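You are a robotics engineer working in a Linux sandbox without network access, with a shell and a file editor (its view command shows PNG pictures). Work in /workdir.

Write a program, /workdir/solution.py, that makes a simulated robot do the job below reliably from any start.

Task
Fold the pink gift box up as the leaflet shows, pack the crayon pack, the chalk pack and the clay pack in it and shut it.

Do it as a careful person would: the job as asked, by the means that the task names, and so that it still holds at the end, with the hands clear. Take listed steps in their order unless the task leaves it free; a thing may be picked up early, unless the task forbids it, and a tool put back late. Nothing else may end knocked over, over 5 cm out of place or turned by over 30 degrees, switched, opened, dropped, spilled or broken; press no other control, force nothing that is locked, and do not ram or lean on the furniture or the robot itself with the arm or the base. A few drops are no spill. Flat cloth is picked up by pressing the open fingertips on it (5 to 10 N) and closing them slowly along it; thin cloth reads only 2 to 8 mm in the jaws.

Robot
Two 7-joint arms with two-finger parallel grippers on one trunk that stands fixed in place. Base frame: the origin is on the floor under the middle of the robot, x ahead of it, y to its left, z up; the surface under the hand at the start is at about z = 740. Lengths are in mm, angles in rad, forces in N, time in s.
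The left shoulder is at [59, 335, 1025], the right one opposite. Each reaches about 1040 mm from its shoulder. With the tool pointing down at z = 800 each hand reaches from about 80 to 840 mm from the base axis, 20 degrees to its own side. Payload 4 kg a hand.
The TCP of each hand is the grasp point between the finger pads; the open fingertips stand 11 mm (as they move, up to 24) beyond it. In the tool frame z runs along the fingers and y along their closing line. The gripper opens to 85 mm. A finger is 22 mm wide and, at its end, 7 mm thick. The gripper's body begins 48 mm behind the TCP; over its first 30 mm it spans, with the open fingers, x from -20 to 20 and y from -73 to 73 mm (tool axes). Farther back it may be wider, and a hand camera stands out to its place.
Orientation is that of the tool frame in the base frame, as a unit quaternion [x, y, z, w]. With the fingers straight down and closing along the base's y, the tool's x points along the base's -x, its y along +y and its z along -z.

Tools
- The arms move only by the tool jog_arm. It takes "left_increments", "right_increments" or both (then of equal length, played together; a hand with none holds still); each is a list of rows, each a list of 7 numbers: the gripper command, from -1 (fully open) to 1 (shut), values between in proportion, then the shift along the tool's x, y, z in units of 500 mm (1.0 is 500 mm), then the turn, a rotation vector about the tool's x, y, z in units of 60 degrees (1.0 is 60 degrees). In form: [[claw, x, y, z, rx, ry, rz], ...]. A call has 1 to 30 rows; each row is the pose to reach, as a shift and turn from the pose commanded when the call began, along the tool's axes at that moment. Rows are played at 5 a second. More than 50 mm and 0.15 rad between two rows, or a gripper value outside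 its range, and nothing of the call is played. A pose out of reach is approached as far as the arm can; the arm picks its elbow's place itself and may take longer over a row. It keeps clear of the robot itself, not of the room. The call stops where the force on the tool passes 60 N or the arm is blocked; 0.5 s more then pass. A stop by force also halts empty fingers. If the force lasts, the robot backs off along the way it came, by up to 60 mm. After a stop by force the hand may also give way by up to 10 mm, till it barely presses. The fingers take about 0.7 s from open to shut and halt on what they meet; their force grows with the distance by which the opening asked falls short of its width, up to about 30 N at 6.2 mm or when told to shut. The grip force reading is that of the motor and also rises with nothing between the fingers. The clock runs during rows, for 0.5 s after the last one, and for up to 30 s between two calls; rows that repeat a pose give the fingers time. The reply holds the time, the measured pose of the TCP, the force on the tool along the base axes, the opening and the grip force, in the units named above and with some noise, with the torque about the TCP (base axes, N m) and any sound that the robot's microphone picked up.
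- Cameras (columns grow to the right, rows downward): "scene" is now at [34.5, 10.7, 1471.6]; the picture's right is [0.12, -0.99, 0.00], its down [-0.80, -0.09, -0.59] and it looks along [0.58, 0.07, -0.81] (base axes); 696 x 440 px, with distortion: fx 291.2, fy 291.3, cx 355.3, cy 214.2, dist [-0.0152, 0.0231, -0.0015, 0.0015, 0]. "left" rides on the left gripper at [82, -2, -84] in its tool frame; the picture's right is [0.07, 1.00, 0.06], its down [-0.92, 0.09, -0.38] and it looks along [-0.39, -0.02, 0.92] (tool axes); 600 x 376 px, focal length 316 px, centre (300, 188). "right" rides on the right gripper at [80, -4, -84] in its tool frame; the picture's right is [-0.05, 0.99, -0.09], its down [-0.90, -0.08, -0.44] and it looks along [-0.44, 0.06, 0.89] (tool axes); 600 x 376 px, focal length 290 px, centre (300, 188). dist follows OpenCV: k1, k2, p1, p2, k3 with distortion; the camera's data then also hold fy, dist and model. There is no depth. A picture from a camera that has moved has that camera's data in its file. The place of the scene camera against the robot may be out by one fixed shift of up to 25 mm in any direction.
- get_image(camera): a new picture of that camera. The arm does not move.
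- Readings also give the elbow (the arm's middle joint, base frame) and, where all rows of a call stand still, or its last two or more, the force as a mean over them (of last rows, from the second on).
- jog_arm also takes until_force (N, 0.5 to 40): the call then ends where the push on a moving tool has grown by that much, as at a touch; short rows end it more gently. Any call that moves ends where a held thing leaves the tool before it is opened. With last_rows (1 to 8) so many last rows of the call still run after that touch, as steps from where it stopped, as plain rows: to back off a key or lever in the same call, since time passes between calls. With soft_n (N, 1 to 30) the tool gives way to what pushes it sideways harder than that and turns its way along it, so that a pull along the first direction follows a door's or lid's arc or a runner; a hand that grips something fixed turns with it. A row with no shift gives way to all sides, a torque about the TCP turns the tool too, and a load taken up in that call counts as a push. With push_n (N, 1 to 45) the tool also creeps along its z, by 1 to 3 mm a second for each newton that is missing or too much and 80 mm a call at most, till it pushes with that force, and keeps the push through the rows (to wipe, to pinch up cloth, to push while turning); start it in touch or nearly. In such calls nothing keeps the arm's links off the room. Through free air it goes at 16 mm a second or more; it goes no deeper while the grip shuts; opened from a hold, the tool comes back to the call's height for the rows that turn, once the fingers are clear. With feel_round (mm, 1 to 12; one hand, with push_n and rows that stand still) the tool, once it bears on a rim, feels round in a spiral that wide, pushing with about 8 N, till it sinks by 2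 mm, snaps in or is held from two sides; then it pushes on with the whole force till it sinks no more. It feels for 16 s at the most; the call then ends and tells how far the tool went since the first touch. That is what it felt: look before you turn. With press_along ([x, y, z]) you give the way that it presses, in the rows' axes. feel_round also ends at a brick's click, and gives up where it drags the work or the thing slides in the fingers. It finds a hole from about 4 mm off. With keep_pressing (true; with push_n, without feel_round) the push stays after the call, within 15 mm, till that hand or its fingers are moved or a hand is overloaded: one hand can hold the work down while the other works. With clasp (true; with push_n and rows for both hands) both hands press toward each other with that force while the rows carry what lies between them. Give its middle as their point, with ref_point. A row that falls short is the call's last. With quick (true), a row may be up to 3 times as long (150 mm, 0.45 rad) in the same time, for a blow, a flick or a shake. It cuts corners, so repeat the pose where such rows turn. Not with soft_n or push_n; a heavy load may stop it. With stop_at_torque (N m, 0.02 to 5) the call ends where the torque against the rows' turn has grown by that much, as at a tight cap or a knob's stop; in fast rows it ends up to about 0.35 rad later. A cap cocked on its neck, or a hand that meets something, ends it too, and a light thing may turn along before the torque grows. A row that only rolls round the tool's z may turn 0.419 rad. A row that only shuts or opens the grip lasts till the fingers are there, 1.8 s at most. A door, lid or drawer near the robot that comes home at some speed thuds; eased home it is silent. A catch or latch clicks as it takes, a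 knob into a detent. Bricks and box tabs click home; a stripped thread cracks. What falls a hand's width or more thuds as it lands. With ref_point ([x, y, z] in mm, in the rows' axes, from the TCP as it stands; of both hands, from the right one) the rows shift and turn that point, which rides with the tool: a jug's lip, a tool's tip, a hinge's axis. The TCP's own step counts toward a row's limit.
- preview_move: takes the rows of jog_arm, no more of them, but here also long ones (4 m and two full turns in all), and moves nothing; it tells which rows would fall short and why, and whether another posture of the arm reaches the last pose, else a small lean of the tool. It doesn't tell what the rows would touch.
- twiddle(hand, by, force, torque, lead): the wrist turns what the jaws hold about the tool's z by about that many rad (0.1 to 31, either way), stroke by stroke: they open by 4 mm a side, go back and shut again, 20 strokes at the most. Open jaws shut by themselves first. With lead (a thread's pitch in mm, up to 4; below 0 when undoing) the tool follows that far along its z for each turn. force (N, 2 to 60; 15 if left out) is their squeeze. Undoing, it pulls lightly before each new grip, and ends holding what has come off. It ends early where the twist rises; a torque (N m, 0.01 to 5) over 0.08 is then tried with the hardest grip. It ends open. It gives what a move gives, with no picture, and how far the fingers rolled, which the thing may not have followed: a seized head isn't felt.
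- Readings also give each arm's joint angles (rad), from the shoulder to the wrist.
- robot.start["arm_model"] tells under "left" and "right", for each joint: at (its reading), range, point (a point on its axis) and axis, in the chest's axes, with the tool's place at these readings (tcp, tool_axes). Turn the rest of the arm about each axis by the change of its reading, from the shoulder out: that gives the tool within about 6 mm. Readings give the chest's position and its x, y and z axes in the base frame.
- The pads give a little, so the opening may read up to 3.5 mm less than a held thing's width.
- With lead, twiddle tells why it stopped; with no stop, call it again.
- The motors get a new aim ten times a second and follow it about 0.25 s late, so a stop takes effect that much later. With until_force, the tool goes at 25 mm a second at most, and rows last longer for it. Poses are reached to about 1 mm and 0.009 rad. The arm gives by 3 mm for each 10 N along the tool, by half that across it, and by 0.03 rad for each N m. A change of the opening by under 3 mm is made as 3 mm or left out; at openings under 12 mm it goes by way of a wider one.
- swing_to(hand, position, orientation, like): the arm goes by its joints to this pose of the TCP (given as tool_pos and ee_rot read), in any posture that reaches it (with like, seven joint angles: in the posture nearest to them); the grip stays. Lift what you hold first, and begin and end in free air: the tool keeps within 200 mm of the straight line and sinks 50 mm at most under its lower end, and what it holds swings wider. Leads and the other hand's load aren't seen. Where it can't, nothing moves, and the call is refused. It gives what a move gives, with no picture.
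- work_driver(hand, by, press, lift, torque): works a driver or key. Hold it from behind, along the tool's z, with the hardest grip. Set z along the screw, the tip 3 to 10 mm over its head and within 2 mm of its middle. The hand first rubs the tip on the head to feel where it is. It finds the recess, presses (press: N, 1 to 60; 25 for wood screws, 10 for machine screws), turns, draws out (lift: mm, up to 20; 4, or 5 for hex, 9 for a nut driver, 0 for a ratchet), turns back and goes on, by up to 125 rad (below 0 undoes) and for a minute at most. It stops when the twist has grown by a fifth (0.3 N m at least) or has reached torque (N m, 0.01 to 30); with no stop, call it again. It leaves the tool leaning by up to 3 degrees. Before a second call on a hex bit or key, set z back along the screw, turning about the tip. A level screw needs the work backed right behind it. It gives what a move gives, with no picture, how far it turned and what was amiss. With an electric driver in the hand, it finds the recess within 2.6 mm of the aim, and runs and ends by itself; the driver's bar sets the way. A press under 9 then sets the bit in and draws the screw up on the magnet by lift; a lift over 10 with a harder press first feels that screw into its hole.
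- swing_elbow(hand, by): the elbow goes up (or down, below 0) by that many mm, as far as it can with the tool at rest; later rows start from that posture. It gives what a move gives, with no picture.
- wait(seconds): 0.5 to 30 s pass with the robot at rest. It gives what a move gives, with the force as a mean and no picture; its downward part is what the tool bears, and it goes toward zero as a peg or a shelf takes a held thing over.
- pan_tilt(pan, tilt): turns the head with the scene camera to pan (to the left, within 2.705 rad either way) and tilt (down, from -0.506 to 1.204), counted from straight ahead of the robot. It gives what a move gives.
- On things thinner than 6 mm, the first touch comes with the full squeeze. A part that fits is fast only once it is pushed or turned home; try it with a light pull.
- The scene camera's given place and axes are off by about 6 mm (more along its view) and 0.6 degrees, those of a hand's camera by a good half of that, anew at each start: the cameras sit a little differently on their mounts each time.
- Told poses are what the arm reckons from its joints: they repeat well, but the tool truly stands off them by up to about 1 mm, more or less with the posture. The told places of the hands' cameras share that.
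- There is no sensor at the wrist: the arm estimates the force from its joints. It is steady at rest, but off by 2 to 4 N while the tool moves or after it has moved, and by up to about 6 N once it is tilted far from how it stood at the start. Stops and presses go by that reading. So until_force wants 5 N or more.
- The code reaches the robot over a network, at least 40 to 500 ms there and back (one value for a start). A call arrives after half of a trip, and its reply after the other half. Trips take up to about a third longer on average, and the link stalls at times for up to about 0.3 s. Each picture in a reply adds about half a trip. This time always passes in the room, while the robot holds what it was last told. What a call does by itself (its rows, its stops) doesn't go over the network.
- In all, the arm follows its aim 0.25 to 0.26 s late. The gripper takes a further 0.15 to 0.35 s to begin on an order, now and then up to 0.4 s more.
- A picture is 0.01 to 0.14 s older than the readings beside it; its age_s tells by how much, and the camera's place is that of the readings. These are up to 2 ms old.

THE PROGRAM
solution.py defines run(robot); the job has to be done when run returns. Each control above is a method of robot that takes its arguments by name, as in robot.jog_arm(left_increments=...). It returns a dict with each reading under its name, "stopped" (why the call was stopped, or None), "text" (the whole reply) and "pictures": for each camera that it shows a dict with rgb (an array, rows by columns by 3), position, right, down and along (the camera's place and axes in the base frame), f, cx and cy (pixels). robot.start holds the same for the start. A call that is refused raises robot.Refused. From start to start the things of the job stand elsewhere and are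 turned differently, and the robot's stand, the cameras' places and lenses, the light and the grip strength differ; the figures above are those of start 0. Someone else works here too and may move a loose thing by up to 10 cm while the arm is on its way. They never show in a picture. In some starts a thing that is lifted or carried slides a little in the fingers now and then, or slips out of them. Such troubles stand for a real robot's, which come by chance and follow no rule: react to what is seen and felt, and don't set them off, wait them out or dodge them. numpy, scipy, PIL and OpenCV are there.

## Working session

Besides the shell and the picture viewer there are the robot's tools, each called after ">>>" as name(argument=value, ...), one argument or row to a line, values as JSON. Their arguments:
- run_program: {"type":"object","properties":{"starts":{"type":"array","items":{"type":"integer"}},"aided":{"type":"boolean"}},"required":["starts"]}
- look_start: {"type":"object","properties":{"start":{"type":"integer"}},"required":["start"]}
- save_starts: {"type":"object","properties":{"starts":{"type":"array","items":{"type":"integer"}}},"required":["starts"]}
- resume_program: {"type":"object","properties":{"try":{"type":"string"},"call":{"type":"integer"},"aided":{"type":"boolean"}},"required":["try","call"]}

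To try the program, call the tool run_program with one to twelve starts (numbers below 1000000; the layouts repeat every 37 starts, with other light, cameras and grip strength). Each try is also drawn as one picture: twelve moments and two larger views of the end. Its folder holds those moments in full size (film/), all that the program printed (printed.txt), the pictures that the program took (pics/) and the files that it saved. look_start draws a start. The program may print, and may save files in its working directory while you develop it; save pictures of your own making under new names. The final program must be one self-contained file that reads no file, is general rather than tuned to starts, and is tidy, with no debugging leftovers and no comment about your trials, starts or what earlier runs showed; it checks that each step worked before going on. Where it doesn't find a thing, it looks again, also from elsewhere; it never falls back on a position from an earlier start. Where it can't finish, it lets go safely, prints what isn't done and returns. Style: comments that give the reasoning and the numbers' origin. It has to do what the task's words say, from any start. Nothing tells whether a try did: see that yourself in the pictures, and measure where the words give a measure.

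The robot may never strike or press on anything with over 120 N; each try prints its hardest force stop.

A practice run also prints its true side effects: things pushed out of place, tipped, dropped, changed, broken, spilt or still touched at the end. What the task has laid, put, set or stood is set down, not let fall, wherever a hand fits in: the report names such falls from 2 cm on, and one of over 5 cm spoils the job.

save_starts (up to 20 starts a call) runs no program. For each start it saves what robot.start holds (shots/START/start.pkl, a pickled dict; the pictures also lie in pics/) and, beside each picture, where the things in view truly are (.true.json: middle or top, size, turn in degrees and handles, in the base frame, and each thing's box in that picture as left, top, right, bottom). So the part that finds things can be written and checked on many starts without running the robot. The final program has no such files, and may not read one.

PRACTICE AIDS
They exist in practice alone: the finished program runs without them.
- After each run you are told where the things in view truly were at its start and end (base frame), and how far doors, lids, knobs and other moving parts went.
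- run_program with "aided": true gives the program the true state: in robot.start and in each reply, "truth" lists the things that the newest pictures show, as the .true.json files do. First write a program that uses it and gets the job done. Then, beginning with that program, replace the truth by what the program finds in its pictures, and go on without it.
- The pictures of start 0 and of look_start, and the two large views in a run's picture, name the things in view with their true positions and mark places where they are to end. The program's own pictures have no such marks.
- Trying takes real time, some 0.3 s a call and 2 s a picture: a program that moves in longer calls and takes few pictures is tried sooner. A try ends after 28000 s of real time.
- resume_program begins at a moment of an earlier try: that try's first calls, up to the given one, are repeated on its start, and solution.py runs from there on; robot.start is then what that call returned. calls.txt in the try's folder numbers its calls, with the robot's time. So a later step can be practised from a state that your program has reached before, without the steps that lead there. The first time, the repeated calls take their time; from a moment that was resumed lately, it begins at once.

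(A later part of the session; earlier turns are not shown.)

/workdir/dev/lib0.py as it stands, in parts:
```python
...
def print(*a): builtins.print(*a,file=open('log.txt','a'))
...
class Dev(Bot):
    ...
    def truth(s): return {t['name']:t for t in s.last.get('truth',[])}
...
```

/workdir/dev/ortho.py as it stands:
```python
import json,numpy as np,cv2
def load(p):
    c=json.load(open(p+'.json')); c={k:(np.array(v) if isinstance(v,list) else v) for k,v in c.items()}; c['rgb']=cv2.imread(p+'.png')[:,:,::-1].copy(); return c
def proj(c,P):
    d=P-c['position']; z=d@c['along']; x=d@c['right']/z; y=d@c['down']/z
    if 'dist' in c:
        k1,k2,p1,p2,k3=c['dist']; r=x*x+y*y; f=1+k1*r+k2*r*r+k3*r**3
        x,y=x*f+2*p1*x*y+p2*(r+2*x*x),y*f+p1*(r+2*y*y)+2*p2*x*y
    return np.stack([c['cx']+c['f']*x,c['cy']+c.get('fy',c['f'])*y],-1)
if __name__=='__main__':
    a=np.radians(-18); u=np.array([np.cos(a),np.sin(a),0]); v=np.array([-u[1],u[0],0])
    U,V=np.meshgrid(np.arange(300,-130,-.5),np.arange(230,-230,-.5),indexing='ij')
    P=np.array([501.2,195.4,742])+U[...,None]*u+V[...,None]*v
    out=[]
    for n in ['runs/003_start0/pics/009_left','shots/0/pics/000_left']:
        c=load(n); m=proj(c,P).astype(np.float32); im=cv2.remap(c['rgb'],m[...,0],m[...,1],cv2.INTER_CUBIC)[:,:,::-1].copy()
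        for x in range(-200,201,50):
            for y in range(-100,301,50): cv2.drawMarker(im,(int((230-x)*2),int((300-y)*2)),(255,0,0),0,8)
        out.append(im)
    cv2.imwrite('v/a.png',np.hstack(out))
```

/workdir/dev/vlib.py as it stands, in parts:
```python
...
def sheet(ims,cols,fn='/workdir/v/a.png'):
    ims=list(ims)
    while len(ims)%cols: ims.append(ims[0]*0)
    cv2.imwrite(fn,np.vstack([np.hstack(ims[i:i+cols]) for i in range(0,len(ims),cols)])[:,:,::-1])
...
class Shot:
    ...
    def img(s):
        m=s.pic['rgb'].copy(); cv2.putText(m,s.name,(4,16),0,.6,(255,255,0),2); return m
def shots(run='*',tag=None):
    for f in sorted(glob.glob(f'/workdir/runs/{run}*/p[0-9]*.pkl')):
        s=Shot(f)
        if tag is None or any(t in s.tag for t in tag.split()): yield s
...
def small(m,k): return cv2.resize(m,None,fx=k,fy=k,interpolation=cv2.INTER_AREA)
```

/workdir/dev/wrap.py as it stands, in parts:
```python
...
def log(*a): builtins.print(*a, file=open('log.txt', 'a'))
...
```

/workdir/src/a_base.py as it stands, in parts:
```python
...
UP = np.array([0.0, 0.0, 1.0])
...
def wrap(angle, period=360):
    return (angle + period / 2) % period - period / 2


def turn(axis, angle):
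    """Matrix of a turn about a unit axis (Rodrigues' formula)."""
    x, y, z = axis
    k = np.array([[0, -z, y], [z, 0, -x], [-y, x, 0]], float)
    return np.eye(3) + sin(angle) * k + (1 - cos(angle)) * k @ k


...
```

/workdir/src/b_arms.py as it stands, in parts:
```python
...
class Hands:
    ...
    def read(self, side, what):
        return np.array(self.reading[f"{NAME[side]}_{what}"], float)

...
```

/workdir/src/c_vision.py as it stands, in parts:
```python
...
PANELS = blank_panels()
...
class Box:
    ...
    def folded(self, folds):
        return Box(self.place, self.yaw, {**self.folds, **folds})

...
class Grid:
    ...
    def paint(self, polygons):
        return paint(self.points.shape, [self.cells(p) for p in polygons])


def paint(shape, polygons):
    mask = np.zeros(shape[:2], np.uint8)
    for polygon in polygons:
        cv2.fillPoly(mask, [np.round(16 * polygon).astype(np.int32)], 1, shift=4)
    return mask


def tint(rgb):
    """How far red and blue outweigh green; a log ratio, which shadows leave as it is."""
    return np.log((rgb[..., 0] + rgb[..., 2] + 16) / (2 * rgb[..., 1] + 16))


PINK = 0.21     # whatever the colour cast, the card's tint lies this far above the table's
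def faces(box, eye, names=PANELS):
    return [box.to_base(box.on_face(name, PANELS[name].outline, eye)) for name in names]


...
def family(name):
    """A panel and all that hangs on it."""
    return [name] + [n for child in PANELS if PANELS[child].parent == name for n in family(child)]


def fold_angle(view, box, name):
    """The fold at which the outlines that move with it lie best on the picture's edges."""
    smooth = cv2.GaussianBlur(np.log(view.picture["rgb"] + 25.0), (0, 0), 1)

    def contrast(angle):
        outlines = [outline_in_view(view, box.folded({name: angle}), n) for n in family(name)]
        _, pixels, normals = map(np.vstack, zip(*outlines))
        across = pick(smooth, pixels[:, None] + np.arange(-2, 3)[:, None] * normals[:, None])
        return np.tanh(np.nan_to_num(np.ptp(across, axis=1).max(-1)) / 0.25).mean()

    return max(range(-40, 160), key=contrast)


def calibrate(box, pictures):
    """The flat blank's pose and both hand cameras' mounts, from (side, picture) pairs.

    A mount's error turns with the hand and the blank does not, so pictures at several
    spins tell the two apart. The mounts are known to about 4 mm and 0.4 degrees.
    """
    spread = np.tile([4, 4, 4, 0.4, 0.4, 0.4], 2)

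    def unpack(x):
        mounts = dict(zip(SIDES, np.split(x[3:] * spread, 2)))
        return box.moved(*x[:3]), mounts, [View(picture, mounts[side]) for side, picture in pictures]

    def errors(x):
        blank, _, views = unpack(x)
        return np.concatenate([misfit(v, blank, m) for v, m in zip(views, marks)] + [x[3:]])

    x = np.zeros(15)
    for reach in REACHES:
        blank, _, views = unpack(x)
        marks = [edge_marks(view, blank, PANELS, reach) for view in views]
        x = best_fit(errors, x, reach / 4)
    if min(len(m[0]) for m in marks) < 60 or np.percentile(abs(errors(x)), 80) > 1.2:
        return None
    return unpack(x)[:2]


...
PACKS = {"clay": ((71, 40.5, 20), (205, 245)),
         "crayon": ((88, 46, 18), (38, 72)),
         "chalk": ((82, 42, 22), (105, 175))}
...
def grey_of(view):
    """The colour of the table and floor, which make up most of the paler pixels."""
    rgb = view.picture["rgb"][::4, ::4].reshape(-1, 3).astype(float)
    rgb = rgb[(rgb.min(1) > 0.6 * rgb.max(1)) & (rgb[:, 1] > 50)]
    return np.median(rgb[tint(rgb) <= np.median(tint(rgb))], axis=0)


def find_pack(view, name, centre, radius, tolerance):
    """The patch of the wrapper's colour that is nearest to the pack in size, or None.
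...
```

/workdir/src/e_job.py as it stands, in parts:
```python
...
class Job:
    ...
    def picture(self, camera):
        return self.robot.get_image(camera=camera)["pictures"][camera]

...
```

View /workdir/v/a.png

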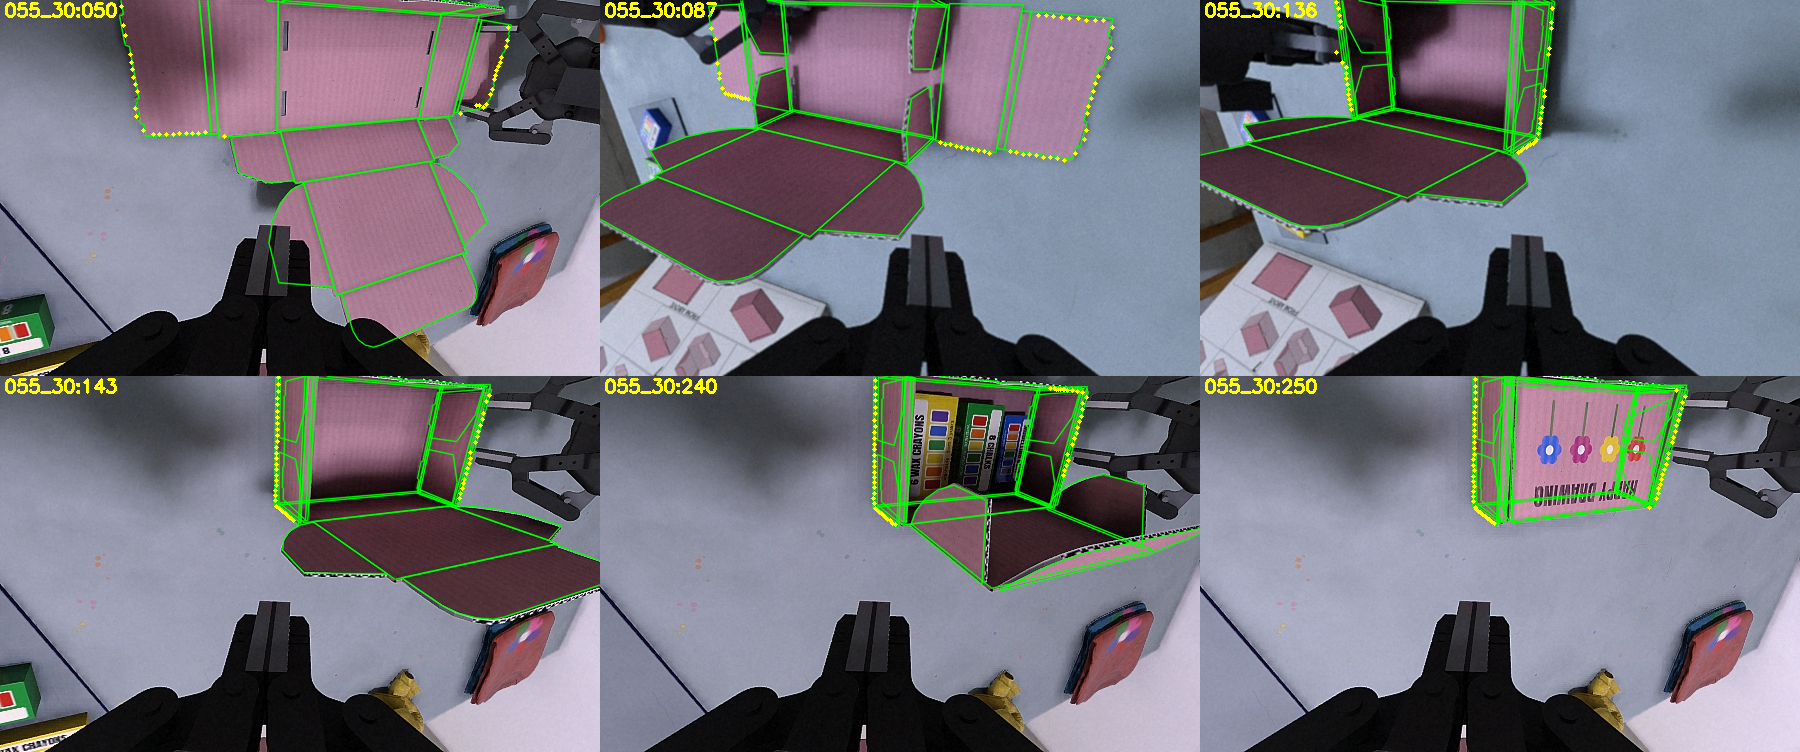

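```bash
cd /workdir && python3 - <<'EOF'
p='src/c_vision.py'; s=open(p).read()
a=s.index('def fold_angle'); b=s.index('def calibrate')
s=s[:a]+'''def pinkness(view):
    """1 on the card, -1 on the table and 0 where it is too dark to tell, as on the fingers."""
    rgb = cv2.GaussianBlur(view.picture["rgb"].astype(np.float32), (0, 0), 1)
    return np.clip(3 * (tint(rgb) - tint(grey_of(view))) / PINK - 1, -1, 1) * (rgb.max(-1) > 45)


def fold_angle(view, box, name):
    """The fold at which the model's outlines lie best on the picture's edges, with nothing
    but card where the panels that move with it would be."""
    smooth = cv2.GaussianBlur(np.log(view.picture["rgb"] + 25.0), (0, 0), 1)
    edges = np.tanh(cv2.morphologyEx(smooth, cv2.MORPH_GRADIENT, np.ones((3, 3))).max(-1) / 0.2) - 0.3
    no_card = pinkness(view).clip(-1, 0)

    def agreement(angle):
        shapes = dict(zip(PANELS, map(view.project, faces(box.folded({name: angle}), view.place))))
        lines = cv2.polylines(np.zeros(edges.shape, np.uint8), [p.round().astype(np.int32) for p in shapes.values()], True, 1, 3)
        return edges[lines > 0].sum() + 0.2 * no_card[paint(edges.shape, map(shapes.get, family(name))) > 0].sum()

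    return max(range(-40, 160), key=agreement)


'''+s[b:]
open(p,'w').write(s)
EOF
cat > /tmp/a.py <<'EOF'
exec(open('/workdir/dev/vlib.py').read())
for s in shots('055','_look'):
    t=time.time(); o=s.name
    for n in ['front','back',('front ear',s.side),('back ear',s.side),('wing',s.side),'lid','tuck']:
        o+=f' {str(n[0] if type(n)==tuple else n)}:{fold_angle(s.view,s.true,n)}/{s.true.folds.get(n,0):.0f}'
    print(o,round(time.time()-t,1))
ims=[]
for s in shots('055','pack_all'):
    o=s.name; m=s.img()
    for n in PACKS:
        t=s.truth.get(n+' pack')
        if not t: continue
        c=np.array(t['centre']); p=find_pack(s.view,n,c,120,.5)
        o+=f' | {n} '+(' '.join(f'{x:.1f}' for x in (*((p.centre-c)@turn(UP,t['yaw']))[:2],wrap(p.yaw-t['yaw'],180),p.length-t['size'][0],p.width-t['size'][1])) if p else 'None')
    print(o); ims.append(small(m,.7))
sheet(ims,3)
EOF
python3 /tmp/a.py
```

```text
055_30:050 front:84/83 back:45/46 front ear:98/-1 back ear:-5/0 wing:-2/0 lid:0/0 tuck:0/-0 2.0
055_30:057 front:84/83 back:87/88 front ear:-2/-1 back ear:-14/-13 wing:0/1 lid:0/1 tuck:-3/-0 2.0
055_30:063 front:76/77 back:87/88 front ear:98/94 back ear:-15/-13 wing:-1/1 lid:0/1 tuck:-3/-0 2.0
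055_30:070 front:78/77 back:78/79 front ear:98/94 back ear:98/95 wing:-2/1 lid:-1/1 tuck:-5/-0 2.0
055_30:080 front:90/87 back:79/79 front ear:100/98 back ear:-16/-13 wing:-4/0 lid:0/1 tuck:-2/-0 2.0
055_30:087 front:90/87 back:80/81 front ear:98/98 back ear:99/96 wing:-2/1 lid:0/1 tuck:-2/-0 2.0
055_30:111 front:87/88 back:88/88 front ear:97/94 back ear:99/95 wing:1/1 lid:1/1 tuck:-3/-0 2.0
055_30:136 front:99/89 back:89/89 front ear:64/90 back ear:151/90 wing:-2/1 lid:1/1 tuck:-1/-0 2.0
055_30:143 front:89/89 back:89/89 front ear:-40/90 back ear:156/90 wing:1/1 lid:0/1 tuck:-3/-0 2.0
055_30:216 front:109/90 back:90/90 front ear:149/90 back ear:135/90 wing:95/93 lid:-1/-1 tuck:0/1 2.1
055_30:226 front:106/90 back:90/90 front ear:135/90 back ear:131/90 wing:101/97 lid:-1/-0 tuck:-3/0 2.0
055_30:240 front:89/90 back:90/89 front ear:137/90 back ear:131/90 wing:101/97 lid:-1/-1 tuck:52/50 2.0
055_30:250 front:89/89 back:90/91 front ear:-40/90 back ear:90/90 wing:157/96 lid:91/91 tuck:159/88 2.0
055_30:145 | clay 0.7 -0.4 0.0 -1.5 0.9 | crayon -1.5 0.9 -0.0 2.3 -2.8 | chalk 1.3 0.7 -0.2 -0.3 -1.4
055_30:147 | clay 0.4 -0.2 -0.6 -2.2 1.7 | crayon 9.8 1.9 0.4 -19.8 -2.9 | chalk 1.8 0.0 0.0 -1.2 -1.4
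055_30:164 | clay 5.5 2.4 -1.0 -11.1 -7.0 | crayon None | chalk None
055_30:167 | clay None | crayon -1.3 -2.9 -0.2 -1.4 -1.4 | chalk 2.8 1.6 -0.6 -5.8 -0.9
055_30:169 | clay None | crayon -1.7 -1.3 -0.3 -3.1 1.4 | chalk 2.5 0.7 -0.4 -1.0 -1.6
055_30:186 | clay 6.0 2.4 -1.0 -10.1 -6.9 | crayon -4.8 0.5 -0.7 -13.0 -3.1 | chalk None
055_30:189 | clay None | crayon None | chalk 2.6 1.2 -1.0 -1.1 -0.1
055_30:191 | clay None | crayon None | chalk 3.0 -0.3 -0.4 -4.4 0.4
055_30:204 | clay 4.8 1.9 0.5 -9.7 -5.9 | crayon -5.4 -8.6 1.0 -10.7 -20.2 | chalk 6.6 0.9 0.1 -10.0 1.5
```

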